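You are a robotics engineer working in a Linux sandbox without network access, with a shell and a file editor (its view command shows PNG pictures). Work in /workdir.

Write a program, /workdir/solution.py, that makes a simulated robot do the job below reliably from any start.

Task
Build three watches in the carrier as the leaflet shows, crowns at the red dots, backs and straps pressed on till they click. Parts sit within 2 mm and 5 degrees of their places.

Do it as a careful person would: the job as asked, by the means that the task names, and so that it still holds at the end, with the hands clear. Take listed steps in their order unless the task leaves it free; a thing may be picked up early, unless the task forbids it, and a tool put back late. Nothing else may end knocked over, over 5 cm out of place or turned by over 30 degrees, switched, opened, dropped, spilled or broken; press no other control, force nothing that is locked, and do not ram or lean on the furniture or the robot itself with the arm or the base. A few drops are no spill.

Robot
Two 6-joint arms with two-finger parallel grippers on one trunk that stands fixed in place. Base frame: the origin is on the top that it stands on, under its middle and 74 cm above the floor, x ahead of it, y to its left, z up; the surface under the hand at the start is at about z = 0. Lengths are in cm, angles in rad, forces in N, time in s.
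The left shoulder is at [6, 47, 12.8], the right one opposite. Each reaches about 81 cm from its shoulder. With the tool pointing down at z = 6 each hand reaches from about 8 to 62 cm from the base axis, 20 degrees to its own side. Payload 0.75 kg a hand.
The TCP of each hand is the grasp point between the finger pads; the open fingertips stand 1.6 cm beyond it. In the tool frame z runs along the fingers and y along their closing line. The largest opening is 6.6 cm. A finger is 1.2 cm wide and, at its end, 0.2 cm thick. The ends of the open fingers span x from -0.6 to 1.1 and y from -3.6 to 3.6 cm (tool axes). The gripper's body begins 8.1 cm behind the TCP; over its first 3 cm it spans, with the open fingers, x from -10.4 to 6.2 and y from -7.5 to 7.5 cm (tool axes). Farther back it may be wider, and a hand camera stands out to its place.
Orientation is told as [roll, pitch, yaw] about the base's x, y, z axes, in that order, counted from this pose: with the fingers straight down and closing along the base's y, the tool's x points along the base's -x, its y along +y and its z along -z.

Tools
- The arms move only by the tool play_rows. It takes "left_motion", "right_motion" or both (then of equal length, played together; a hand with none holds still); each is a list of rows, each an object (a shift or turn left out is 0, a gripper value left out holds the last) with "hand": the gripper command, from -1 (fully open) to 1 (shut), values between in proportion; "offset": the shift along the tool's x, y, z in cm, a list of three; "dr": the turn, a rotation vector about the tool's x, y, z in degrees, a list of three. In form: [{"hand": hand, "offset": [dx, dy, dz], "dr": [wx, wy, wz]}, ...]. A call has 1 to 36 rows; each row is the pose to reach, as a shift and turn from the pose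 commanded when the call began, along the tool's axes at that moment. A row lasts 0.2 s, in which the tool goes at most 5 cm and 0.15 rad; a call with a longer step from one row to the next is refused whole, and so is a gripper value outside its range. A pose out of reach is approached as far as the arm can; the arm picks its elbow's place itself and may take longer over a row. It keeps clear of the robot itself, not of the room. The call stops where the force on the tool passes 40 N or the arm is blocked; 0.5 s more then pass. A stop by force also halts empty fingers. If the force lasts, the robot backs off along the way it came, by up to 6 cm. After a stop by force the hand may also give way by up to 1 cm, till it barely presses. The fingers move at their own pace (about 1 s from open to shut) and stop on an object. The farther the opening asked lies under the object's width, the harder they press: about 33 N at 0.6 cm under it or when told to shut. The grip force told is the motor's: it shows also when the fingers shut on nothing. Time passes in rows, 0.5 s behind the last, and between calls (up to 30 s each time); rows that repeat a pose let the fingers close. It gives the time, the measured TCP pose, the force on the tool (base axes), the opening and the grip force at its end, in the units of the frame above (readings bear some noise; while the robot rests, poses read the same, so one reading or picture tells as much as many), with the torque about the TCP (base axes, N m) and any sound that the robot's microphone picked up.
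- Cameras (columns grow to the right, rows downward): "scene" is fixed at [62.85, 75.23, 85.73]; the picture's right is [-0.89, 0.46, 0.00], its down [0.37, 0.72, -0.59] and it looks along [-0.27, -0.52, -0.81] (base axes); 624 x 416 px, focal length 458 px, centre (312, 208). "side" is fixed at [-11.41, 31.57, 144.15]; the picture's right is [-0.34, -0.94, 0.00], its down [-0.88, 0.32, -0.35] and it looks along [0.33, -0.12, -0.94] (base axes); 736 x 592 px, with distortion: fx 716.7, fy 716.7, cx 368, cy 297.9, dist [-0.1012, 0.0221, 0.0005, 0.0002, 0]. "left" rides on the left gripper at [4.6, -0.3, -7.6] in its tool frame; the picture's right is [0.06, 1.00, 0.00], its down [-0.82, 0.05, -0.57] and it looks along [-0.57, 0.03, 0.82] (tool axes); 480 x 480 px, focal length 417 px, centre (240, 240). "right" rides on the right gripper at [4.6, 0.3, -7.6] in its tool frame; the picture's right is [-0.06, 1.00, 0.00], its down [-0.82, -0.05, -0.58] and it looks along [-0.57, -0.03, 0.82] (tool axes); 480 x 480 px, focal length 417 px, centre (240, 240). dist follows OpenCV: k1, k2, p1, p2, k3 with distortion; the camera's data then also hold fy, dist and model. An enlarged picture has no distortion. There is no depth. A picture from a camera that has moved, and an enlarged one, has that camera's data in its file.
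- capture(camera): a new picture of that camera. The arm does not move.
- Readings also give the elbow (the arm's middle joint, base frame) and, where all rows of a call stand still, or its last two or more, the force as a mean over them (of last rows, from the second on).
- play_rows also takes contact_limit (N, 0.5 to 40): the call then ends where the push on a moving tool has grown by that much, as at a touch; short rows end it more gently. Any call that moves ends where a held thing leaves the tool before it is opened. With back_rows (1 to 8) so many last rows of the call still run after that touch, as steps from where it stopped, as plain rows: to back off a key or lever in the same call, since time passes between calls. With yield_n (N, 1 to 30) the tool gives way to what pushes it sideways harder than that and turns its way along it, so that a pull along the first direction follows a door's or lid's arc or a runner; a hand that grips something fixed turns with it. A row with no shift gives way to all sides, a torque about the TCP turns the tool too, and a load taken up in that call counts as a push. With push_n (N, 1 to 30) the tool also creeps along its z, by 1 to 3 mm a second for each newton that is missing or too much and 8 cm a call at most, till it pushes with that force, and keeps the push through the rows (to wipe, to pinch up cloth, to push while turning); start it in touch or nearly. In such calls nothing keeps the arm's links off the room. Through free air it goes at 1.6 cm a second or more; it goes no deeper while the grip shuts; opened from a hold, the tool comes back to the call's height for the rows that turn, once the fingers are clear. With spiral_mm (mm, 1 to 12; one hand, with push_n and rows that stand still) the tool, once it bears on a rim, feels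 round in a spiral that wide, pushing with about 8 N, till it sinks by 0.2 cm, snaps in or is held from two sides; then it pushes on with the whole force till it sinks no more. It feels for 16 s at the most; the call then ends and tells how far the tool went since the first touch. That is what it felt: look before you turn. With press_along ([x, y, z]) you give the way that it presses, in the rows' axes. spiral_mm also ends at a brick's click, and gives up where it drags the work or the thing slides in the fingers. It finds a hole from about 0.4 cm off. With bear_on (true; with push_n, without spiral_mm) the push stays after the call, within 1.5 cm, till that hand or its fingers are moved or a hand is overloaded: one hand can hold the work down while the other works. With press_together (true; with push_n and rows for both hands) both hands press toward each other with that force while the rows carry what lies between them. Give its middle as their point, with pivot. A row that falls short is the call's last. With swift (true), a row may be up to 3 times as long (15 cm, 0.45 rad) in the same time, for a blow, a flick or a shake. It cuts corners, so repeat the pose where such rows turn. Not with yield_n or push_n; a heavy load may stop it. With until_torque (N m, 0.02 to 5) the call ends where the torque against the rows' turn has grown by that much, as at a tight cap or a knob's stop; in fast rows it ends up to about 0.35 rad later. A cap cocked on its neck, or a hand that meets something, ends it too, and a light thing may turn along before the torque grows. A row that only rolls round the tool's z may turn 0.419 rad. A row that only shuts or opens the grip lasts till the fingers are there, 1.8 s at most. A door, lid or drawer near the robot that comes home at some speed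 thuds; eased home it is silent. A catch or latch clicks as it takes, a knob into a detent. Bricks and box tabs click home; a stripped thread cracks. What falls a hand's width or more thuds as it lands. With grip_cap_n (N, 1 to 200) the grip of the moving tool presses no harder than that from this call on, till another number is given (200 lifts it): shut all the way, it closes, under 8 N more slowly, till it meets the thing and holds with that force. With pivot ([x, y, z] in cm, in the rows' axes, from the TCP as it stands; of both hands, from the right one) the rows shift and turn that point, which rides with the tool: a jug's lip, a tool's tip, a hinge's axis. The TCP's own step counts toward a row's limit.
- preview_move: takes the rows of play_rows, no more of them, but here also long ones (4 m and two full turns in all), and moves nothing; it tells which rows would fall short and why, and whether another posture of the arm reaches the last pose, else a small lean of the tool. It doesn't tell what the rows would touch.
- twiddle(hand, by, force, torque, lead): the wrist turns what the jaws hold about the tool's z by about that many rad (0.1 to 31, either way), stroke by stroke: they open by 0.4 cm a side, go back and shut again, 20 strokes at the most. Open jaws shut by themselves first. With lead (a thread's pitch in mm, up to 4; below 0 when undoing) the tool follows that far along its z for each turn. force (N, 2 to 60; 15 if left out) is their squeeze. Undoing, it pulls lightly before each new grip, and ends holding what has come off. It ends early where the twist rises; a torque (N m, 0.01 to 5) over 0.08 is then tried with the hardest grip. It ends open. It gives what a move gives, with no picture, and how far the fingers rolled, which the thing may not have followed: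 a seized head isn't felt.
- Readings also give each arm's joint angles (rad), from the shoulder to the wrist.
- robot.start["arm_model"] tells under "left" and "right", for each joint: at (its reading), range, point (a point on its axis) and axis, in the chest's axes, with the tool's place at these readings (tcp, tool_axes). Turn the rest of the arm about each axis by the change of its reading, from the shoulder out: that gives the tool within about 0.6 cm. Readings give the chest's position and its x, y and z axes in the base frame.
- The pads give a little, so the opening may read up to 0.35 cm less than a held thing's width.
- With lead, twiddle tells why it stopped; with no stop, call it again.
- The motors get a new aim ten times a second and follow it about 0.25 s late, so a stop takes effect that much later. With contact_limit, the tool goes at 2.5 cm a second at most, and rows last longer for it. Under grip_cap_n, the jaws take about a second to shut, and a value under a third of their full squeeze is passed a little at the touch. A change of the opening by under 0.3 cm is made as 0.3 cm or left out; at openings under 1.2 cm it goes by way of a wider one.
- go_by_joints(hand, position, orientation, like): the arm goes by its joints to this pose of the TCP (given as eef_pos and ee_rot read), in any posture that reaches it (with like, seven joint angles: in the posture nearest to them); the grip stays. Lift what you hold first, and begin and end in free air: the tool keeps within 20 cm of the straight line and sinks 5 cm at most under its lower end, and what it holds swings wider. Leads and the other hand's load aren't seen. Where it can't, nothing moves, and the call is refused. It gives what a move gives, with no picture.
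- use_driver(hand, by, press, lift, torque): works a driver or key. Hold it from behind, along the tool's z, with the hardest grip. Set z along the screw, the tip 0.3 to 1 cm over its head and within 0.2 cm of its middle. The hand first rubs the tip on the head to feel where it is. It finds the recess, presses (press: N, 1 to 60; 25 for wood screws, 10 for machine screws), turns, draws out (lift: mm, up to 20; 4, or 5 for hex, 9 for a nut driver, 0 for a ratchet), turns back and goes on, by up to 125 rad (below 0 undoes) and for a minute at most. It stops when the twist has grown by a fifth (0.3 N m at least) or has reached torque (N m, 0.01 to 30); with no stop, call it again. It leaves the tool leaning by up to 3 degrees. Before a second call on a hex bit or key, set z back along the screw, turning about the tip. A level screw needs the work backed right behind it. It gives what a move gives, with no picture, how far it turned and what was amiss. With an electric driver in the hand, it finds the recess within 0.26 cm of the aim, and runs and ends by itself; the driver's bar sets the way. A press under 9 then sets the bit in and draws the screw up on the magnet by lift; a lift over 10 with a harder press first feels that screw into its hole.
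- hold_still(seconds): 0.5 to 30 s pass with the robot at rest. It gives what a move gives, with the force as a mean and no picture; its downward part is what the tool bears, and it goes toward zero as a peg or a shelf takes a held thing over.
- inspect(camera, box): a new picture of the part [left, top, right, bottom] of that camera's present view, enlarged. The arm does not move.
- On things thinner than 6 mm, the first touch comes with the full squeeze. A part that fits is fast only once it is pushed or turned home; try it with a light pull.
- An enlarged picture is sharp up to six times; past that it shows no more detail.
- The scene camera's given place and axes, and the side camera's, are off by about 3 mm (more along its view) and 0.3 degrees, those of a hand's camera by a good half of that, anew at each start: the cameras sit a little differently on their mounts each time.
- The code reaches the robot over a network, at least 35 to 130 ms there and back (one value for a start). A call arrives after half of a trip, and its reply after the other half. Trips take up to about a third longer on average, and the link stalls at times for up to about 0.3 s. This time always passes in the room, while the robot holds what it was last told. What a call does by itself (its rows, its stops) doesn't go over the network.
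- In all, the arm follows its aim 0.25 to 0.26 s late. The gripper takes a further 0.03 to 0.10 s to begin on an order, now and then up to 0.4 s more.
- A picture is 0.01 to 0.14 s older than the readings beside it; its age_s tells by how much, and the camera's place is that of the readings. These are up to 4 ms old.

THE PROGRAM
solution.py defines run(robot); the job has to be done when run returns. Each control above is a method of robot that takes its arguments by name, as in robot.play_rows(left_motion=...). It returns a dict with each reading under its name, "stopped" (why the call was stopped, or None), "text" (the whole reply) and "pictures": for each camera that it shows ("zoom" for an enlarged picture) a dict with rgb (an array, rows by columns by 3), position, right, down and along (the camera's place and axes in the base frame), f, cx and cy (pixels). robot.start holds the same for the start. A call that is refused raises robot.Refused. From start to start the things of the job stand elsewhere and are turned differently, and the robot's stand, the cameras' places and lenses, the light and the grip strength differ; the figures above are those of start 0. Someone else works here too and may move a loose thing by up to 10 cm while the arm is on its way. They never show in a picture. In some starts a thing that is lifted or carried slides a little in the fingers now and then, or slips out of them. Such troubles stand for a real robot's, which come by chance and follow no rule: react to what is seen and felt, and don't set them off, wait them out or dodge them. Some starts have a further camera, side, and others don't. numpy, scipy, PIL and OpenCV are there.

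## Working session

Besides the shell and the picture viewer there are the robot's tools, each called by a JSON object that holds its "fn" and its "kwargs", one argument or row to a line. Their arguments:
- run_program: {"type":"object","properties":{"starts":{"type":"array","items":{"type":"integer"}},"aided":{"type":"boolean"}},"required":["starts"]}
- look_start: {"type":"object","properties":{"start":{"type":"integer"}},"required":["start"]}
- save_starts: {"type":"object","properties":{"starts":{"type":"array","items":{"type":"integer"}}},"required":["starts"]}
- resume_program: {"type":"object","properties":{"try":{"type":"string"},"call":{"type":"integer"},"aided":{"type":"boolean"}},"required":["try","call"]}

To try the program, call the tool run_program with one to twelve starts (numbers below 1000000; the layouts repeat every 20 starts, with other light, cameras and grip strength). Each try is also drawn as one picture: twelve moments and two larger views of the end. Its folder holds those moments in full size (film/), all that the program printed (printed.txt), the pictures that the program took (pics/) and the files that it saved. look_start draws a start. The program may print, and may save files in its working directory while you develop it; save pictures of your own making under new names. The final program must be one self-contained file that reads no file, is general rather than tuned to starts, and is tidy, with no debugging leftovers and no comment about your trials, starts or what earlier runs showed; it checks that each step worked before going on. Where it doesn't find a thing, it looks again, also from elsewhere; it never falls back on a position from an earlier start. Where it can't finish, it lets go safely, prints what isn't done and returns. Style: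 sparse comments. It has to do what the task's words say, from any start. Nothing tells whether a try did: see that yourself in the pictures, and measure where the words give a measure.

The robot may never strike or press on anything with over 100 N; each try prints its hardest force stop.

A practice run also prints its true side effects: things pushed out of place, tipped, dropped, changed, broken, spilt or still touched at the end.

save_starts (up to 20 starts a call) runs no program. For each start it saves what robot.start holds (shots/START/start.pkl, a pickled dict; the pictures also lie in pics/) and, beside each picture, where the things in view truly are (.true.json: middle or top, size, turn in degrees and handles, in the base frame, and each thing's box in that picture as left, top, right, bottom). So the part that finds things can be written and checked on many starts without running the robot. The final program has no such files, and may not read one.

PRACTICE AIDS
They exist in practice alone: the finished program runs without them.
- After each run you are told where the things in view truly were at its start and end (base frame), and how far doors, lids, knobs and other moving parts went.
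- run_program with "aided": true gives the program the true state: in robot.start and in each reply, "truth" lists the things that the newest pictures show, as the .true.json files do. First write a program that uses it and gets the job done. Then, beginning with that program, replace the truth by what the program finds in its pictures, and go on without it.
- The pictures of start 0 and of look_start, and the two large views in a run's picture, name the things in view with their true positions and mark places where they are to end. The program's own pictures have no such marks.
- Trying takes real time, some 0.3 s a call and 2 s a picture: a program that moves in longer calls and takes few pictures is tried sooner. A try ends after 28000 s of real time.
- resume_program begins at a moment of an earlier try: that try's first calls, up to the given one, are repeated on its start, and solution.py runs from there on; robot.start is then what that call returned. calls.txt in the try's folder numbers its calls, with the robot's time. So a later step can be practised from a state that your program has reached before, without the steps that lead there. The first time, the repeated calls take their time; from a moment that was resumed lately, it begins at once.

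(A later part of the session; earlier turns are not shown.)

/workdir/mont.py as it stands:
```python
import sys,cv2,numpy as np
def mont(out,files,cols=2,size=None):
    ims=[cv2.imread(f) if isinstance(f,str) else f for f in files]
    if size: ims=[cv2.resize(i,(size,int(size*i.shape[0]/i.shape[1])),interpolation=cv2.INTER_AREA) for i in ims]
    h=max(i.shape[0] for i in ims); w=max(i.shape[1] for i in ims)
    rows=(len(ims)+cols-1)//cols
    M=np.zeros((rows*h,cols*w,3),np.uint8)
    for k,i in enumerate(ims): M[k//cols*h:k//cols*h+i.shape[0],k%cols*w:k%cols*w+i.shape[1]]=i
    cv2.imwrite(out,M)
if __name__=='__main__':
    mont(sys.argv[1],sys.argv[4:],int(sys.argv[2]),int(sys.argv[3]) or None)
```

View /workdir/runs/064_start169/film.png

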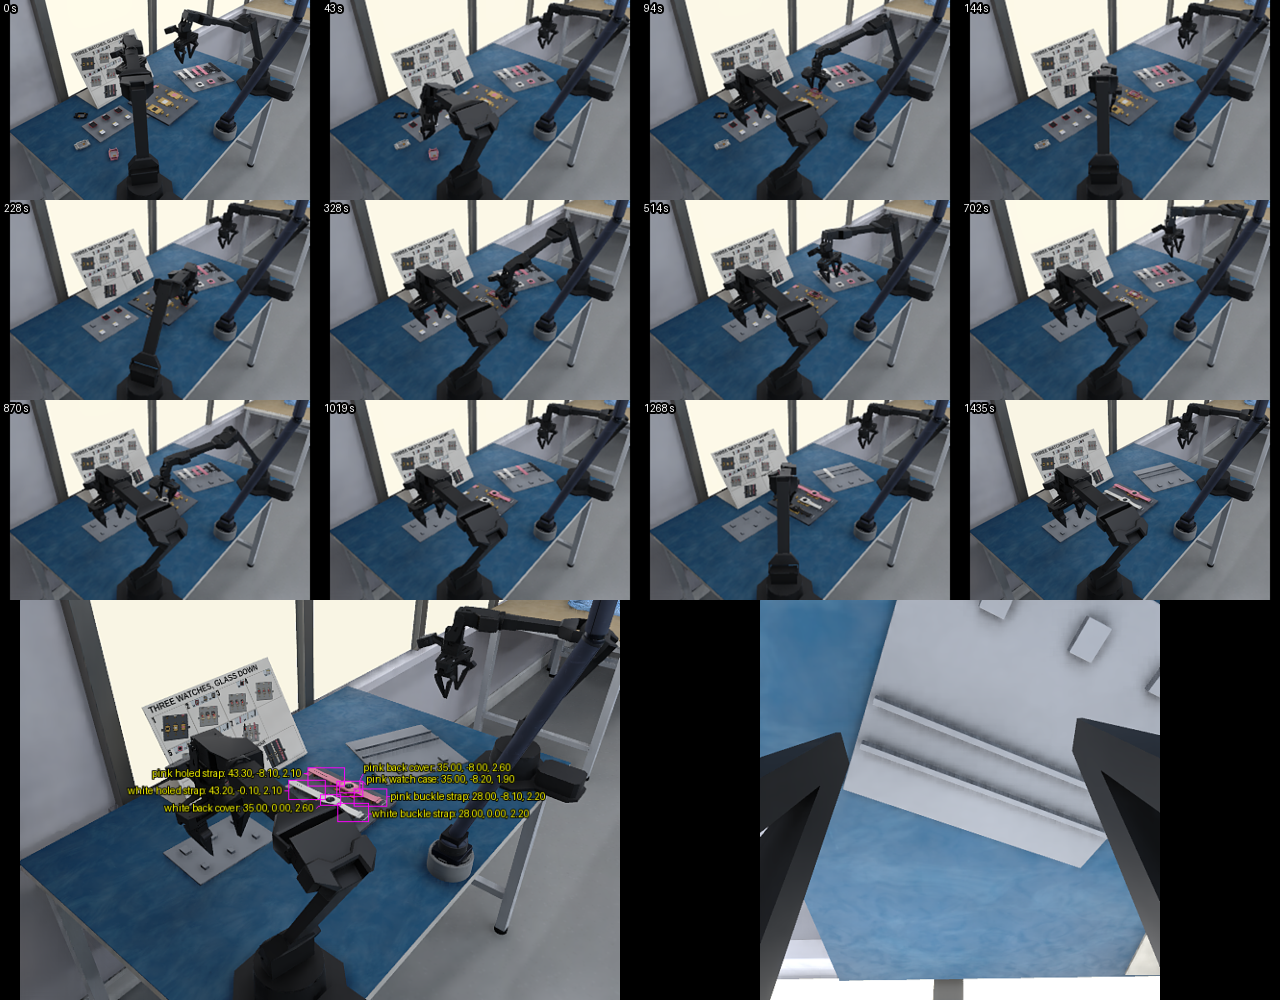

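{"fn": "run_program", "kwargs": {
  "starts": [152,153,154,155,156,157,158,159,160,161]
}}

```text
start 152: the program ran to its end; ended at 1595 s after 1126 calls; force stops 0; side effects: none; picture: runs/065_start152/film.png
truly, at the start (base frame, cm): black watch case middle [34.6, 49.0, 0.5], turned 101.0 degrees; framed main board middle [44.7, 38.8, 1.5], turned -91.0 degrees; silver watch cell middle [37.1, 38.9, 1.5], turned -91.0 degrees; white watch case middle [17.1, 28.4, 0.5], turned -38.0 degrees; framed main board middle [44.6, 31.3, 1.5], turned -91.0 degrees; silver watch cell middle [37.1, 31.4, 1.5], turned -91.0 degrees; pink watch case middle [24.3, 37.0, 0.5], turned -90.0 degrees; framed main board middle [44.6, 23.8, 1.5], turned -91.0 degrees; silver watch cell middle [37.0, 23.9, 1.5], turned -91.0 degrees; black back cover middle [24.5, -35.9, 1.6], turned -92.0 degrees; black buckle strap middle [36.8, -35.6, 1.4], turned -92.0 degrees; black holed strap middle [38.0, -40.2, 1.3], turned -92.0 degrees; white back cover middle [24.9, -20.9, 1.6], turned -92.0 degrees; white buckle strap middle [37.2, -17.2, 1.4], turned -92.0 degrees; white holed strap middle [38.5, -21.8, 1.3], turned -92.0 degrees; pink back cover middle [24.7, -28.4, 1.6], turned -92.0 degrees
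truly, at the end (base frame, cm): black watch case middle [30.0, 12.9, 1.9], turned -90.0 degrees; framed main board middle [30.0, 5.0, 1.9], turned -89.0 degrees; silver watch cell middle [29.6, 5.0, 2.1], turned -89.0 degrees; white watch case middle [30.0, 4.9, 1.9], turned -89.0 degrees; framed main board middle [30.0, 13.0, 1.9], turned -90.0 degrees; silver watch cell middle [29.7, 13.1, 2.0], turned -91.0 degrees; pink watch case middle [30.0, -3.1, 1.9], turned -90.0 degrees; framed main board middle [30.0, -2.9, 1.9], turned -90.0 degrees; silver watch cell middle [29.7, -3.0, 2.0], turned -90.0 degrees; black back cover middle [30.0, 13.0, 2.6], turned -90.0 degrees; black buckle strap middle [23.0, 13.1, 2.2], turned -90.0 degrees; black holed strap middle [38.2, 13.1, 2.1], turned -90.0 degrees; white back cover middle [30.0, 5.0, 2.6], turned -89.0 degrees; white buckle strap middle [23.1, 4.9, 2.2], turned -89.0 degrees; white holed strap middle [38.3, 5.1, 2.1], turned -90.0 degrees; pink back cover middle [30.0, -3.0, 2.6], turned -91.0 degrees
the fingers missed the cell of the white watch
the fingers missed the cell of the white watch
the cell of the white watch did not go down into its place
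the cell of the white watch did not go down into its place
the holed strap of the white watch has slid in the fingers
the three watches are built

start 153: the program ran to its end; ended at 1492 s after 986 calls; force stops 0; side effects: none; picture: runs/065_start153/film.png
truly, at the start (base frame, cm): black watch case middle [36.2, 40.3, 0.5], turned 70.0 degrees; framed main board middle [47.9, 24.3, 1.5], turned -97.0 degrees; silver watch cell middle [40.4, 25.2, 1.5], turned -97.0 degrees; white watch case middle [13.7, -2.9, 0.5], turned -13.0 degrees; framed main board middle [47.0, 16.9, 1.5], turned -97.0 degrees; silver watch cell middle [39.4, 17.8, 1.5], turned -97.0 degrees; pink watch case middle [21.6, 31.4, 0.5], turned 132.0 degrees; framed main board middle [46.1, 9.4, 1.5], turned -97.0 degrees; silver watch cell middle [38.5, 10.4, 1.5], turned -97.0 degrees; black back cover middle [25.5, -49.1, 1.6], turned -108.0 degrees; black buckle strap middle [37.3, -52.2, 1.4], turned -108.0 degrees; black holed strap middle [37.2, -57.0, 1.3], turned -108.0 degrees; white back cover middle [30.1, -34.8, 1.6], turned -108.0 degrees; white buckle strap middle [43.0, -34.7, 1.4], turned -108.0 degrees; white holed strap middle [42.8, -39.5, 1.3], turned -108.0 degrees; pink back cover middle [27.8, -41.9, 1.6], turned -108.0 degrees
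truly, at the end (base frame, cm): black watch case middle [35.0, -2.1, 1.9], turned -91.0 degrees; framed main board middle [35.0, -18.0, 1.9], turned -90.0 degrees; silver watch cell middle [34.6, -18.0, 2.0], turned -91.0 degrees; white watch case middle [35.0, -10.2, 1.9], turned -90.0 degrees; framed main board middle [35.0, -2.0, 1.9], turned -92.0 degrees; silver watch cell middle [34.6, -2.0, 2.0], turned -92.0 degrees; pink watch case middle [35.0, -18.2, 1.9], turned -90.0 degrees; framed main board middle [35.0, -10.0, 1.9], turned -91.0 degrees; silver watch cell middle [34.6, -10.0, 2.0], turned -92.0 degrees; black back cover middle [35.0, -2.0, 2.6], turned -92.0 degrees; black buckle strap middle [28.1, -1.9, 2.2], turned -90.0 degrees; black holed strap middle [43.3, -2.1, 2.1], turned -90.0 degrees; white back cover middle [35.0, -10.0, 2.6], turned -90.0 degrees; white buckle strap middle [28.0, -10.0, 2.2], turned -91.0 degrees; white holed strap middle [43.3, -10.0, 2.1], turned -90.0 degrees; pink back cover middle [35.0, -18.0, 2.6], turned -90.0 degrees
the fingers missed the board of the pink watch
the right arm was stopped: stopped in row 4 (right hand): the held thing left the tool; the commanded pose is now the measured one
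the three watches are built

start 154: the program ran to its end; ended at 1275 s after 855 calls; force stops 0; side effects: none; picture: runs/065_start154/film.png
truly, at the start (base frame, cm): black watch case middle [11.6, 25.3, 0.5], turned -114.0 degrees; framed main board middle [38.8, 39.1, 1.5], turned -89.0 degrees; silver watch cell middle [31.2, 39.0, 1.5], turned -89.0 degrees; white watch case middle [30.3, 49.4, 0.5], turned 66.0 degrees; framed main board middle [39.0, 31.6, 1.5], turned -89.0 degrees; silver watch cell middle [31.4, 31.5, 1.5], turned -89.0 degrees; pink watch case middle [20.7, 35.5, 0.5], turned 64.0 degrees; framed main board middle [39.1, 24.1, 1.5], turned -89.0 degrees; silver watch cell middle [31.5, 24.0, 1.5], turned -89.0 degrees; black back cover middle [23.7, -33.2, 1.6], turned -85.0 degrees; black buckle strap middle [35.8, -31.5, 1.4], turned -85.0 degrees; black holed strap middle [37.6, -36.0, 1.3], turned -85.0 degrees; white back cover middle [22.4, -18.3, 1.6], turned -85.0 degrees; white buckle strap middle [34.2, -13.2, 1.4], turned -85.0 degrees; white holed strap middle [35.9, -17.7, 1.3], turned -85.0 degrees; pink back cover middle [23.0, -25.8, 1.6], turned -85.0 degrees
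truly, at the end (base frame, cm): black watch case middle [25.0, 12.9, 1.9], turned -90.0 degrees; framed main board middle [25.0, -3.0, 1.9], turned -91.0 degrees; silver watch cell middle [24.6, -3.0, 2.0], turned -91.0 degrees; white watch case middle [25.0, 4.8, 1.9], turned -90.0 degrees; framed main board middle [25.0, 13.0, 1.9], turned -90.0 degrees; silver watch cell middle [24.6, 4.9, 2.0], turned -91.0 degrees; pink watch case middle [25.0, -3.1, 1.9], turned -90.0 degrees; framed main board middle [25.0, 5.0, 1.9], turned -91.0 degrees; silver watch cell middle [24.6, 13.0, 2.0], turned -91.0 degrees; black back cover middle [25.0, 13.0, 2.6], turned -89.0 degrees; black buckle strap middle [18.1, 13.1, 2.2], turned -91.0 degrees; black holed strap middle [33.3, 13.1, 2.1], turned -89.0 degrees; white back cover middle [25.0, 5.0, 2.6], turned -90.0 degrees; white buckle strap middle [18.0, 5.0, 2.2], turned -90.0 degrees; white holed strap middle [33.3, 5.0, 2.1], turned -90.0 degrees; pink back cover middle [25.0, -3.0, 2.6], turned -90.0 degrees
the cell of the white watch has slid in the fingers
the three watches are built

start 155: the program ran to its end; ended at 1395 s after 1016 calls; force stops 0; side effects: none; picture: runs/065_start155/film.png
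truly, at the start (base frame, cm): black watch case middle [30.1, 34.0, 0.5], turned -156.0 degrees; framed main board middle [49.5, 24.4, 1.5], turned -101.0 degrees; silver watch cell middle [42.0, 25.8, 1.5], turned -101.0 degrees; white watch case middle [45.6, 37.9, 0.5], turned -9.0 degrees; framed main board middle [48.1, 17.0, 1.5], turned -101.0 degrees; silver watch cell middle [40.6, 18.5, 1.5], turned -101.0 degrees; pink watch case middle [15.2, 20.5, 0.5], turned 177.0 degrees; framed main board middle [46.7, 9.7, 1.5], turned -101.0 degrees; silver watch cell middle [39.2, 11.1, 1.5], turned -101.0 degrees; black back cover middle [25.4, -52.4, 1.6], turned -80.0 degrees; black buckle strap middle [37.4, -49.7, 1.4], turned -80.0 degrees; black holed strap middle [39.5, -54.0, 1.3], turned -80.0 degrees; white back cover middle [22.8, -37.6, 1.6], turned -80.0 degrees; white buckle strap middle [34.2, -31.6, 1.4], turned -80.0 degrees; white holed strap middle [36.3, -35.9, 1.3], turned -80.0 degrees; pink back cover middle [24.1, -45.0, 1.6], turned -80.0 degrees
truly, at the end (base frame, cm): black watch case middle [35.0, -2.1, 1.9], turned -90.0 degrees; framed main board middle [35.0, -10.1, 1.9], turned -90.0 degrees; silver watch cell middle [34.6, -2.0, 2.0], turned -91.0 degrees; white watch case middle [35.0, -10.1, 1.9], turned -90.0 degrees; framed main board middle [35.0, -18.0, 1.9], turned -89.0 degrees; silver watch cell middle [34.7, -18.1, 2.0], turned -89.0 degrees; pink watch case middle [35.0, -18.2, 1.9], turned -90.0 degrees; framed main board middle [35.0, -2.0, 1.9], turned -91.0 degrees; silver watch cell middle [34.7, -10.0, 2.0], turned -91.0 degrees; black back cover middle [35.0, -2.0, 2.6], turned -90.0 degrees; black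 buckle strap middle [28.0, -2.0, 2.2], turned -90.0 degrees; black holed strap middle [43.2, -2.0, 2.1], turned -90.0 degrees; white back cover middle [35.0, -10.0, 2.6], turned -90.0 degrees; white buckle strap middle [28.0, -10.0, 2.2], turned -90.0 degrees; white holed strap middle [43.2, -10.0, 2.1], turned -90.0 degrees; pink back cover middle [35.0, -18.0, 2.6], turned -90.0 degrees
the right arm was stopped: stopped in row 4 (right hand): the held thing left the tool; the commanded pose is now the measured one
the three watches are built

start 156: the program ran to its end; ended at 3549 s after 2153 calls; force stops 0; side effects: none; picture: runs/065_start156/film.png
truly, at the start (base frame, cm): black watch case middle [28.2, 34.1, 0.5], turned -93.0 degrees; framed main board middle [49.6, 37.0, 1.5], turned -102.0 degrees; silver watch cell middle [42.2, 38.6, 1.5], turned -102.0 degrees; white watch case middle [29.2, 19.8, 0.5], turned 161.0 degrees; framed main board middle [48.1, 29.7, 1.5], turned -102.0 degrees; silver watch cell middle [40.6, 31.3, 1.5], turned -102.0 degrees; pink watch case middle [19.4, 35.9, 0.5], turned 12.0 degrees; framed main board middle [46.5, 22.4, 1.5], turned -102.0 degrees; silver watch cell middle [39.1, 23.9, 1.5], turned -102.0 degrees; black back cover middle [25.9, -37.2, 1.6], turned -103.0 degrees; black buckle strap middle [37.9, -39.5, 1.4], turned -103.0 degrees; black holed strap middle [38.2, -44.2, 1.3], turned -103.0 degrees; white back cover middle [29.4, -22.6, 1.6], turned -103.0 degrees; white buckle strap middle [42.2, -21.6, 1.4], turned -103.0 degrees; white holed strap middle [42.4, -26.3, 1.3], turned -103.0 degrees; pink back cover middle [27.6, -29.9, 1.6], turned -103.0 degrees
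truly, at the end (base frame, cm): black watch case middle [35.0, 7.9, 1.9], turned -89.0 degrees; framed main board middle [35.0, -8.0, 1.9], turned -90.0 degrees; silver watch cell middle [34.7, -7.9, 2.0], turned -90.0 degrees; white watch case middle [35.0, -0.2, 1.9], turned -90.0 degrees; framed main board middle [35.0, 8.0, 1.9], turned -89.0 degrees; silver watch cell middle [34.6, 8.0, 2.0], turned -89.0 degrees; pink watch case middle [35.0, -8.1, 1.9], turned -90.0 degrees; framed main board middle [32.7, 3.6, 1.6], turned -71.0 degrees; silver watch cell middle [34.4, -0.1, 1.9], turned -78.0 degrees; black back cover middle [35.0, 8.0, 2.6], turned -89.0 degrees; black buckle strap middle [28.1, 7.9, 2.2], turned -89.0 degrees; black holed strap middle [43.3, 8.0, 2.1], turned -91.0 degrees; white back cover middle [35.0, 0.0, 2.6], turned -90.0 degrees; white buckle strap middle [28.0, 0.0, 2.2], turned -90.0 degrees; white holed strap middle [43.2, 0.0, 2.1], turned -90.0 degrees; pink back cover middle [35.0, -8.0, 2.6], turned -91.0 degrees
the fingers missed the cell of the white watch
the cell of the white watch was not found
the back of the pink watch was not found
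the back of the black watch was not found
the cell of the white watch is not where it was put
the cell of the white watch is not where it was put
the cell of the white watch is not where it was put
the cell of the white watch is not where it was put
the fingers missed the cell of the white watch
the fingers missed the cell of the white watch
the cell of the white watch has slid in the fingers
the cell of the white watch did not go down into its place
the fingers missed the cell of the white watch
the cell of the white watch did not go down into its place
the cell of the white watch is not where it was put
the cell of the white watch is not where it was put
the three watches are built

start 157: the program ran to its end; ended at 1371 s after 889 calls; force stops 0; side effects: none; picture: runs/065_start157/film.png
truly, at the start (base frame, cm): black watch case middle [24.9, 20.4, 0.5], turned -174.0 degrees; framed main board middle [50.9, 33.4, 1.5], turned -94.0 degrees; silver watch cell middle [43.3, 34.0, 1.5], turned -94.0 degrees; framed main board middle [50.4, 26.0, 1.5], turned -94.0 degrees; silver watch cell middle [42.8, 26.5, 1.5], turned -94.0 degrees; pink watch case middle [33.5, 36.6, 0.5], turned -168.0 degrees; framed main board middle [49.9, 18.5, 1.5], turned -94.0 degrees; silver watch cell middle [42.3, 19.0, 1.5], turned -94.0 degrees; black back cover middle [26.7, -37.7, 1.6], turned -115.0 degrees; black buckle strap middle [38.0, -42.4, 1.4], turned -115.0 degrees; black holed strap middle [37.2, -47.2, 1.3], turned -115.0 degrees; white back cover middle [33.1, -24.2, 1.6], turned -115.0 degrees; white buckle strap middle [45.8, -25.8, 1.4], turned -115.0 degrees; white holed strap middle [45.1, -30.5, 1.3], turned -115.0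 degrees; pink back cover middle [29.9, -31.0, 1.6], turned -115.0 degrees; pink buckle strap middle [41.9, -34.1, 1.4], turned -115.0 degrees
truly, at the end (base frame, cm): black watch case middle [35.0, 7.9, 1.9], turned -90.0 degrees; framed main board middle [35.0, -8.0, 1.9], turned -90.0 degrees; silver watch cell middle [34.6, 0.0, 2.0], turned -91.0 degrees; white watch case middle [35.0, -0.2, 1.9], turned -90.0 degrees; framed main board middle [35.0, 8.1, 1.9], turned -90.0 degrees; silver watch cell middle [34.7, -8.0, 2.0], turned -90.0 degrees; pink watch case middle [35.0, -8.1, 1.9], turned -90.0 degrees; framed main board middle [35.0, 0.0, 1.9], turned -90.0 degrees; silver watch cell middle [34.7, 8.1, 2.0], turned -90.0 degrees; black back cover middle [35.0, 8.0, 2.6], turned -89.0 degrees; black buckle strap middle [28.0, 8.0, 2.2], turned -90.0 degrees; black holed strap middle [43.3, 8.1, 2.1], turned -90.0 degrees; white back cover middle [35.0, 0.0, 2.6], turned -91.0 degrees; white buckle strap middle [28.1, 0.0, 2.2], turned -90.0 degrees; white holed strap middle [43.3, 0.0, 2.1], turned -90.0 degrees; pink back cover middle [35.0, -8.0, 2.6], turned -90.0 degrees
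the three watches are built

start 158: the program ran to its end; ended at 1460 s after 966 calls; force stops 0; side effects: none; picture: runs/065_start158/film.png
truly, at the start (base frame, cm): black watch case middle [13.1, 31.1, 0.5], turned -150.0 degrees; framed main board middle [45.3, 36.3, 1.5], turned -97.0 degrees; silver watch cell middle [37.7, 37.2, 1.5], turned -97.0 degrees; white watch case middle [57.4, 37.3, 0.5], turned 138.0 degrees; framed main board middle [44.4, 28.9, 1.5], turned -97.0 degrees; silver watch cell middle [36.8, 29.7, 1.5], turned -97.0 degrees; pink watch case middle [16.5, 10.6, 0.5], turned -52.0 degrees; framed main board middle [43.5, 21.4, 1.5], turned -97.0 degrees; silver watch cell middle [36.0, 22.3, 1.5], turned -97.0 degrees; black back cover middle [25.7, -37.2, 1.6], turned -110.0 degrees; black buckle strap middle [37.3, -40.9, 1.4], turned -110.0 degrees; black holed strap middle [37.0, -45.6, 1.3], turned -110.0 degrees; white back cover middle [30.9, -23.1, 1.6], turned -110.0 degrees; white buckle strap middle [43.7, -23.6, 1.4], turned -110.0 degrees; white holed strap middle [43.4, -28.4, 1.3], turned -110.0 degrees; pink back cover middle [28.3, -30.2, 1.6], turned -110.0 degrees
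truly, at the end (base frame, cm): black watch case middle [35.0, 7.9, 1.9], turned -90.0 degrees; silver watch cell middle [34.7, -8.0, 2.0], turned -90.0 degrees; white watch case middle [35.0, -0.2, 1.9], turned -90.0 degrees; framed main board middle [35.0, 0.0, 1.9], turned -91.0 degrees; silver watch cell middle [34.6, -0.1, 2.0], turned -91.0 degrees; pink watch case middle [35.0, -8.2, 1.9], turned -89.0 degrees; framed main board middle [34.9, 8.0, 1.9], turned -90.0 degrees; silver watch cell middle [34.6, 8.0, 2.1], turned -91.0 degrees; black back cover middle [35.0, 8.0, 2.6], turned -90.0 degrees; black buckle strap middle [28.0, 8.0, 2.2], turned -90.0 degrees; black holed strap middle [43.2, 8.0, 2.1], turned -90.0 degrees; white back cover middle [35.0, 0.0, 2.6], turned -91.0 degrees; white buckle strap middle [28.0, 0.0, 2.2], turned -91.0 degrees; white holed strap middle [43.3, -0.1, 2.1], turned -90.0 degrees; pink back cover middle [35.0, -8.0, 2.6], turned -90.0 degrees; pink buckle strap middle [28.1, -8.1, 2.2], turned -89.0 degrees
the case of the pink watch is not where it was seen
the right arm was stopped: stopped in row 4 (right hand): the held thing left the tool; the commanded pose is now the measured one
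the left arm was stopped: stopped in row 5 (left hand): the held thing left the tool; the commanded pose is now the measured one
the three watches are built

start 159: the program ran to its end; ended at 1241 s after 820 calls; force stops 0; side effects: none; picture: runs/065_start159/film.png
truly, at the start (base frame, cm): black watch case middle [28.4, 23.1, 0.5], turned 172.0 degrees; framed main board middle [46.5, 38.0, 1.5], turned -92.0 degrees; silver watch cell middle [38.9, 38.3, 1.5], turned -92.0 degrees; white watch case middle [15.5, 23.9, 0.5], turned 91.0 degrees; framed main board middle [46.3, 30.5, 1.5], turned -92.0 degrees; silver watch cell middle [38.7, 30.8, 1.5], turned -92.0 degrees; pink watch case middle [27.7, 40.1, 0.5], turned -44.0 degrees; framed main board middle [46.0, 23.0, 1.5], turned -92.0 degrees; silver watch cell middle [38.4, 23.3, 1.5], turned -92.0 degrees; black back cover middle [28.2, -42.7, 1.6], turned -84.0 degrees; black buckle strap middle [40.2, -40.8, 1.4], turned -84.0 degrees; black holed strap middle [42.1, -45.2, 1.3], turned -84.0 degrees; white back cover middle [26.5, -27.8, 1.6], turned -84.0 degrees; white buckle strap middle [38.2, -22.5, 1.4], turned -84.0 degrees; white holed strap middle [40.1, -26.9, 1.3], turned -84.0 degrees; pink back cover middle [27.3, -35.2, 1.6], turned -84.0 degrees
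truly, at the end (base frame, cm): black watch case middle [30.0, 7.9, 1.9], turned -90.0 degrees; framed main board middle [30.0, -8.0, 1.9], turned -89.0 degrees; silver watch cell middle [29.7, -8.0, 2.0], turned -89.0 degrees; white watch case middle [30.0, -0.1, 1.9], turned -90.0 degrees; framed main board middle [30.0, 8.0, 1.9], turned -90.0 degrees; silver watch cell middle [29.7, 8.0, 2.0], turned -90.0 degrees; pink watch case middle [30.0, -8.2, 1.9], turned -90.0 degrees; framed main board middle [30.0, 0.0, 1.9], turned -90.0 degrees; silver watch cell middle [29.6, -0.1, 2.0], turned -90.0 degrees; black back cover middle [30.0, 8.0, 2.6], turned -91.0 degrees; black buckle strap middle [23.1, 8.0, 2.2], turned -90.0 degrees; black holed strap middle [38.3, 8.0, 2.1], turned -90.0 degrees; white back cover middle [30.0, 0.0, 2.6], turned -89.0 degrees; white buckle strap middle [23.1, 0.0, 2.2], turned -90.0 degrees; white holed strap middle [38.3, 0.0, 2.1], turned -90.0 degrees; pink back cover middle [30.0, -8.0, 2.6], turned -90.0 degrees
the three watches are built

start 160: the program ran to its end; ended at 1328 s after 887 calls; force stops 1, the hardest at 40 N; side effects: none; picture: runs/065_start160/film.png
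truly, at the start (base frame, cm): black watch case middle [32.7, 29.3, 0.5], turned -119.0 degrees; framed main board middle [49.9, 45.0, 1.5], turned -85.0 degrees; silver watch cell middle [42.4, 44.3, 1.5], turned -85.0 degrees; white watch case middle [37.7, 59.0, 0.5], turned 56.0 degrees; framed main board middle [50.6, 37.5, 1.5], turned -85.0 degrees; silver watch cell middle [43.1, 36.8, 1.5], turned -85.0 degrees; pink watch case middle [30.7, 43.9, 0.5], turned 101.0 degrees; framed main board middle [51.3, 30.1, 1.5], turned -85.0 degrees; silver watch cell middle [43.8, 29.3, 1.5], turned -85.0 degrees; black back cover middle [19.3, -26.0, 1.6], turned -111.0 degrees; black buckle strap middle [31.0, -29.8, 1.4], turned -111.0 degrees; black holed strap middle [30.6, -34.5, 1.3], turned -111.0 degrees; white back cover middle [24.6, -12.0, 1.6], turned -111.0 degrees; white buckle strap middle [37.4, -12.5, 1.4], turned -111.0 degrees; white holed strap middle [37.1, -17.3, 1.3], turned -111.0 degrees; pink back cover middle [22.0, -19.0, 1.6], turned -111.0 degrees
truly, at the end (base frame, cm): black watch case middle [35.0, 17.9, 1.9], turned -90.0 degrees; silver watch cell middle [34.7, 10.0, 2.0], turned -90.0 degrees; white watch case middle [35.0, 9.9, 1.9], turned -90.0 degrees; framed main board middle [34.9, 18.1, 1.9], turned -91.0 degrees; silver watch cell middle [34.6, 18.0, 2.0], turned -91.0 degrees; pink watch case middle [35.0, 1.8, 1.9], turned -90.0 degrees; framed main board middle [35.0, 10.1, 1.9], turned -91.0 degrees; silver watch cell middle [34.7, 2.0, 2.0], turned -90.0 degrees; black back cover middle [35.0, 18.0, 2.6], turned -90.0 degrees; black buckle strap middle [28.0, 18.0, 2.2], turned -90.0 degrees; black holed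 strap middle [43.2, 18.0, 2.1], turned -90.0 degrees; white back cover middle [35.0, 10.0, 2.6], turned -90.0 degrees; white buckle strap middle [28.0, 10.1, 2.2], turned -91.0 degrees; white holed strap middle [43.2, 10.0, 2.1], turned -90.0 degrees; pink back cover middle [35.0, 2.0, 2.6], turned -90.0 degrees; pink buckle strap middle [28.1, 2.0, 2.2], turned -90.0 degrees
the case of the pink watch is not where it was seen
the three watches are built

start 161: the program ran to its end; ended at 1429 s after 960 calls; force stops 0; side effects: none; picture: runs/065_start161/film.png
truly, at the start (base frame, cm): black watch case middle [30.3, 15.5, 0.5], turned 62.0 degrees; framed main board middle [50.1, 25.1, 1.5], turned -90.0 degrees; silver watch cell middle [42.5, 25.0, 1.5], turned -90.0 degrees; white watch case middle [20.7, 20.2, 0.5], turned -115.0 degrees; framed main board middle [50.2, 17.6, 1.5], turned -90.0 degrees; silver watch cell middle [42.6, 17.5, 1.5], turned -90.0 degrees; pink watch case middle [18.3, 32.7, 0.5], turned -53.0 degrees; framed main board middle [50.2, 10.1, 1.5], turned -90.0 degrees; silver watch cell middle [42.6, 10.0, 1.5], turned -90.0 degrees; black back cover middle [27.0, -50.2, 1.6], turned -100.0 degrees; black buckle strap middle [39.1, -51.8, 1.4], turned -100.0 degrees; black holed strap middle [39.6, -56.5, 1.3], turned -100.0 degrees; white back cover middle [29.6, -35.4, 1.6], turned -100.0 degrees; white buckle strap middle [42.4, -33.7, 1.4], turned -100.0 degrees; white holed strap middle [42.9, -38.4, 1.3], turned -100.0 degrees; pink back cover middle [28.3, -42.8, 1.6], turned -100.0 degrees
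truly, at the end (base frame, cm): black watch case middle [35.0, -2.2, 1.9], turned -90.0 degrees; framed main board middle [34.9, -18.1, 1.9], turned -90.0 degrees; silver watch cell middle [34.6, -9.9, 2.0], turned -90.0 degrees; white watch case middle [35.0, -10.1, 1.9], turned -90.0 degrees; framed main board middle [35.0, -10.0, 1.9], turned -90.0 degrees; pink watch case middle [35.0, -18.2, 1.9], turned -90.0 degrees; framed main board middle [35.0, -2.0, 1.9], turned -90.0 degrees; silver watch cell middle [34.7, -2.0, 2.0], turned -91.0 degrees; black back cover middle [35.0, -2.0, 2.6], turned -91.0 degrees; black buckle strap middle [28.0, -2.0, 2.2], turned -90.0 degrees; black holed strap middle [43.2, -2.0, 2.1], turned -90.0 degrees; white back cover middle [35.0, -10.0, 2.6], turned -90.0 degrees; white buckle strap middle [28.0, -10.1, 2.2], turned -89.0 degrees; white holed strap middle [43.2, -10.0, 2.1], turned -90.0 degrees; pink back cover middle [35.0, -18.0, 2.6], turned -90.0 degrees; pink buckle strap middle [28.1, -18.0, 2.2], turned -90.0 degrees
the right arm was stopped: stopped in row 8 (right hand): the held thing left the tool; the commanded pose is now the measured one
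the left arm was stopped: stopped in row 14 (left hand): the held thing left the tool; the commanded pose is now the measured one
the three watches are built
```

```bash
cd /workdir; cat fp.py; cat zq.py; ls runs/065_start156 | head; ls runs/065_start156/pics | grep -c png; ls runs/065_start156/pics | head -4; cat runs/065_start156/printed.txt | head -30
```

```text
import sys,glob,cv2,os
from mont import mont
run,a,b=sys.argv[1],int(sys.argv[2]),int(sys.argv[3]); step=int(sys.argv[4]) if len(sys.argv)>4 else 1
T={int(l.split()[0]):l.split()[1] for l in open(f'runs/{run}/calls.txt') if l[0].isdigit()}
fs=sorted((int(os.path.basename(f).split('_')[0]),f) for f in glob.glob(f'runs/{run}/pics/*.png'))
fs=[x for x in fs if a<=x[0]<=b and 'scene' not in x[1]][::step]
W=int(os.environ.get('W',240)); ims=[]
for n,f in fs:
    im=cv2.resize(cv2.imread(f)[::-1,::-1],(W,W),interpolation=cv2.INTER_AREA)
    cv2.putText(im,'%d %s'%(n,T.get(n,'')),(4,16),0,.5,(0,255,255),2); ims.append(im)
mont('v/a.png',ims,1440//W); print(len(ims))
from dev import *
import json
def fpic(run,name,mount,opening):
    d=json.load(open(f'runs/{run}/pics/{name}.json')); d['rgb']=cv2.imread(f'runs/{run}/pics/{name}.png')[...,::-1]
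    p=Picture(d); p.eye=p.told; p.blocked=[(finger_shape(opening,8),mount)]; return p
def mount_of(side):
    pics,L=load('054_start127'); return [d['mount'] for d in pics.values() if d['side']==side][-1]
def carrier(p,C,others=lambda M:[]):
    car=shape_of('carrier',TINTS)
    f=best_of(fit(p,car,inv(p.eye)@C@pose((x,y,0)),[1,1,1,.06,.06,.06],others(inv(p.eye)@C)+p.blocked,'mat',40,16) for x in(-.8,0,.8) for y in (-.8,0,.8))
    return fit(p,car,f.M,[1,1,1,.03,.03,.03],others(f.M)+p.blocked,'mat',8,5.5)
if __name__=='__main__':
    mount=mount_of('left'); C=flat(35,0,1.4,-np.pi/2); W=pose((-8,0,0.035)); S=W@pose((0,-2.35,.325)); ims=[]
    G=None
    for name,h,op in (('749_left',.88,2.15),('751_left',.88,2.15),('753_left',.2,2.15),('758_left',.1,6.6)):
        p=fpic('059_start130',name,mount,op)
        f=carrier(p,C,lambda M:[(shape_of('buckle','black'),M@lifted(S,h))]+[(shape_of('watch','black'),M@W)]*(h>.5))
        g=fit(p,shape_of('buckle','black'),f.M@lifted(S,h) if G is None or op>3 else G,[.3,.3,.3,.03,.03,.03],[(shape_of('carrier',TINTS),f.M)]+[(shape_of('watch','black'),f.M@W)]*(h>.5)+p.blocked,'plate',10,5.5); G=g.M
        o=[(shape_of('buckle','black'),g.M),(shape_of('carrier',TINTS),f.M)]+p.blocked
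        w1=fit(p,shape_of('watch','black'),f.M@W,[0.1, 0.1, 0.003, 0.001, 0.001, 0.02],o,'plate',8,5.5)
        w2=fit(p,shape_of('watch','black'),f.M@W,[0.4, 0.4, 0.15, 0.05, 0.05, 0.1],o,'plate',25,11)
        print(name,'car %.2f %d'%(f.share,f.count),'strap %.2f'%g.share,(inv(f.M@S)@g.M)[:3,3].round(2),'watch',[(round(float(w.share),2),w.count,w.total) for w in(w1,w2)])
        ims.append(overlay(p,[f,g,w2],1,1.2)[::-1,::-1].copy())
    mont('v/a.png',ims,4)
calls.txt
film
film.png
pics
printed.txt
solution.py
948
000_left.json
000_left.png
000_right.json
000_right.png
the fingers missed the cell of the white watch
the cell of the white watch was not found
the back of the pink watch was not found
the back of the black watch was not found
the cell of the white watch is not where it was put
the cell of the white watch is not where it was put
the cell of the white watch is not where it was put
the cell of the white watch is not where it was put
the fingers missed the cell of the white watch
the fingers missed the cell of the white watch
the cell of the white watch has slid in the fingers
the cell of the white watch did not go down into its place
the fingers missed the cell of the white watch
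the cell of the white watch did not go down into its place
the cell of the white watch is not where it was put
the cell of the white watch is not where it was put
the three watches are built
```

View /workdir/runs/065_start156/film.png

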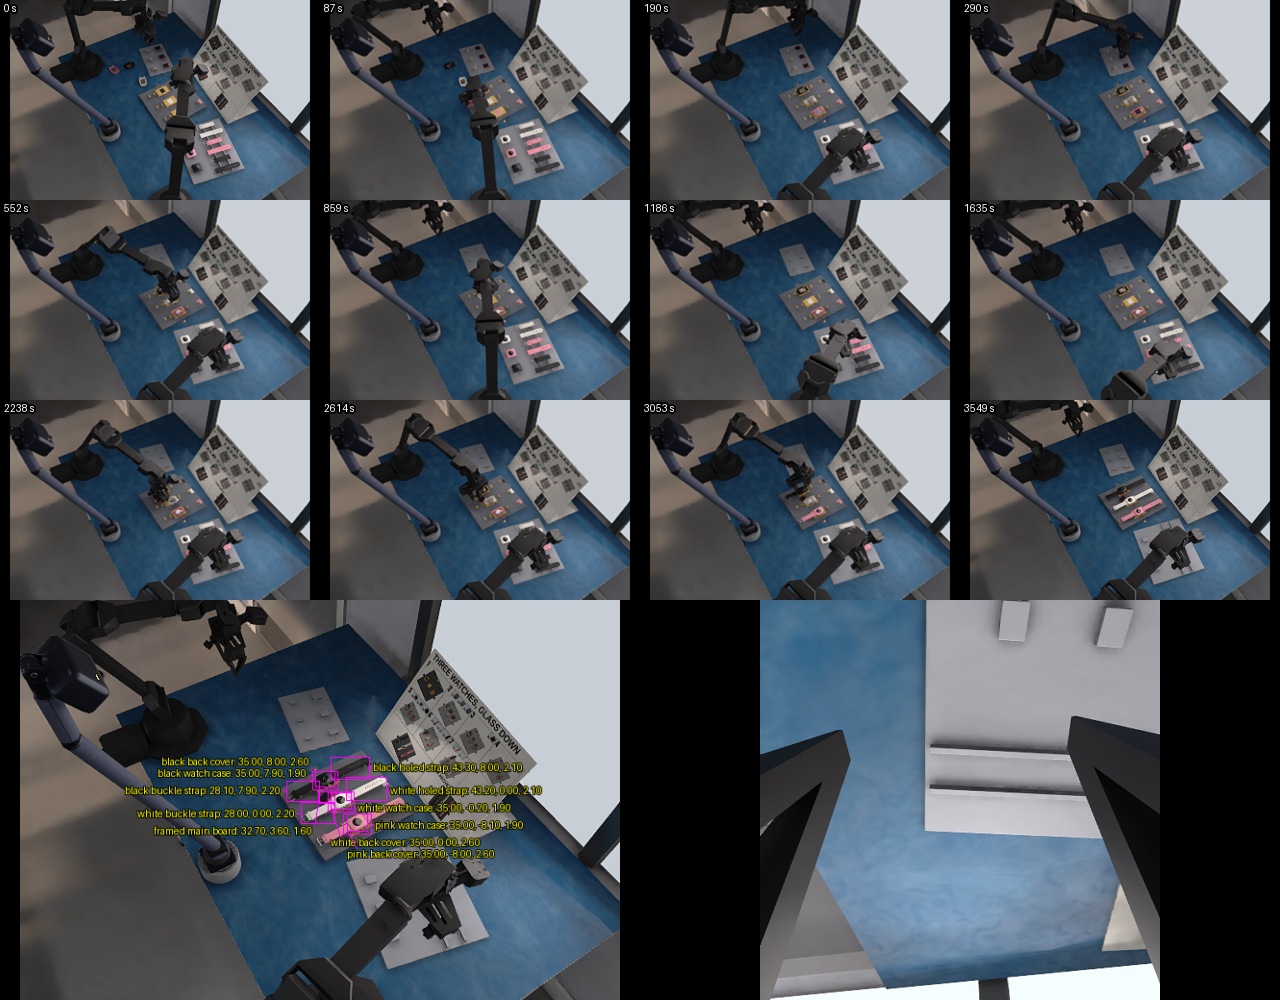

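```bash
cd /workdir && awk '$2>440 && $2<660 && ($4=="capture"||$4=="inspect")' runs/065_start156/calls.txt | awk 'NR==1{print} END{print; print NR}'; A=$(awk '$2>490' runs/065_start156/calls.txt | head -1 | cut -d' ' -f1); B=$(awk '$2>625' runs/065_start156/calls.txt | head -1 | cut -d' ' -f1); echo $A $B; W=180 python fp.py 065_start156 $A $B
```

```text
313 443.6 s capture
482 654.4 s capture
79
351 471
57
```

View /workdir/v/a.png

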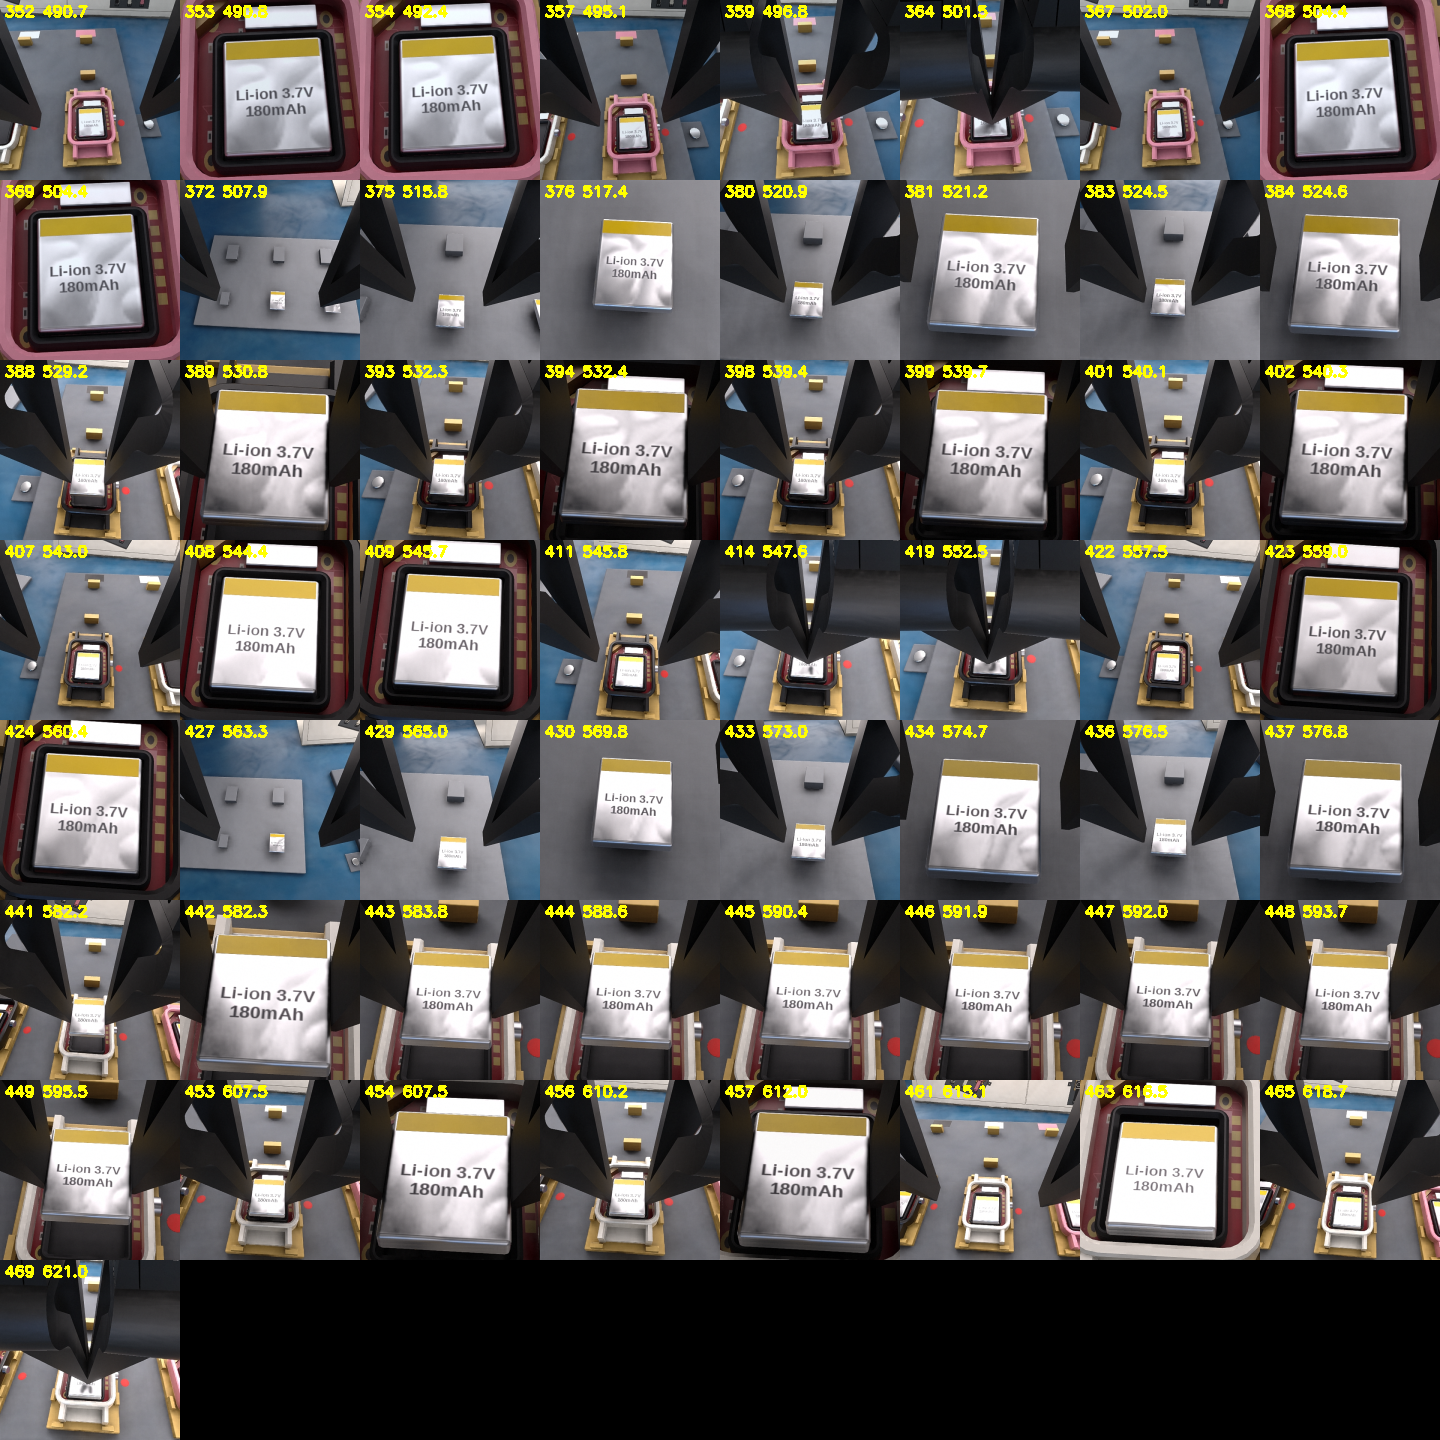

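```bash
cd /workdir && W=240 python fp.py 065_start156 470 560
```

```text
33
```

View /workdir/v/a.png

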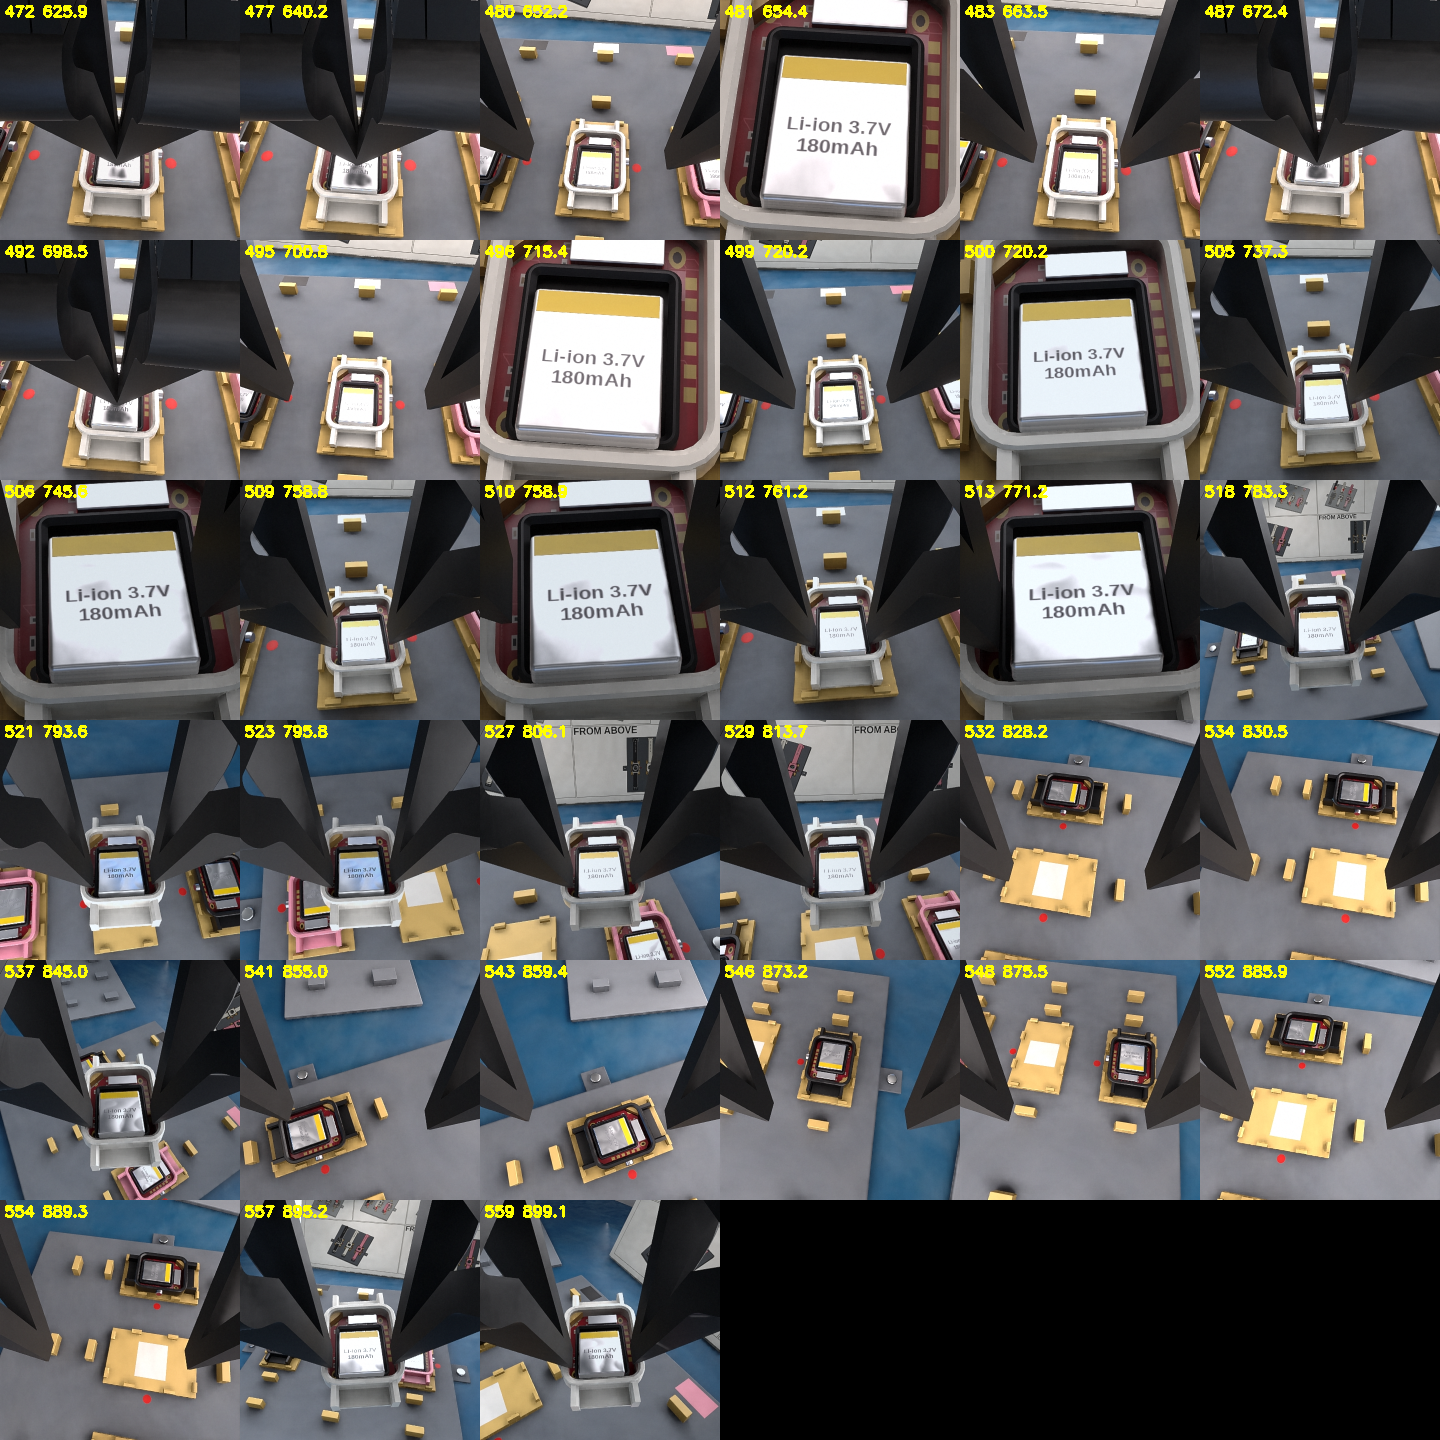

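```bash
cd /workdir && W=160 python fp.py 065_start156 560 1640 8
```

```text
68
```

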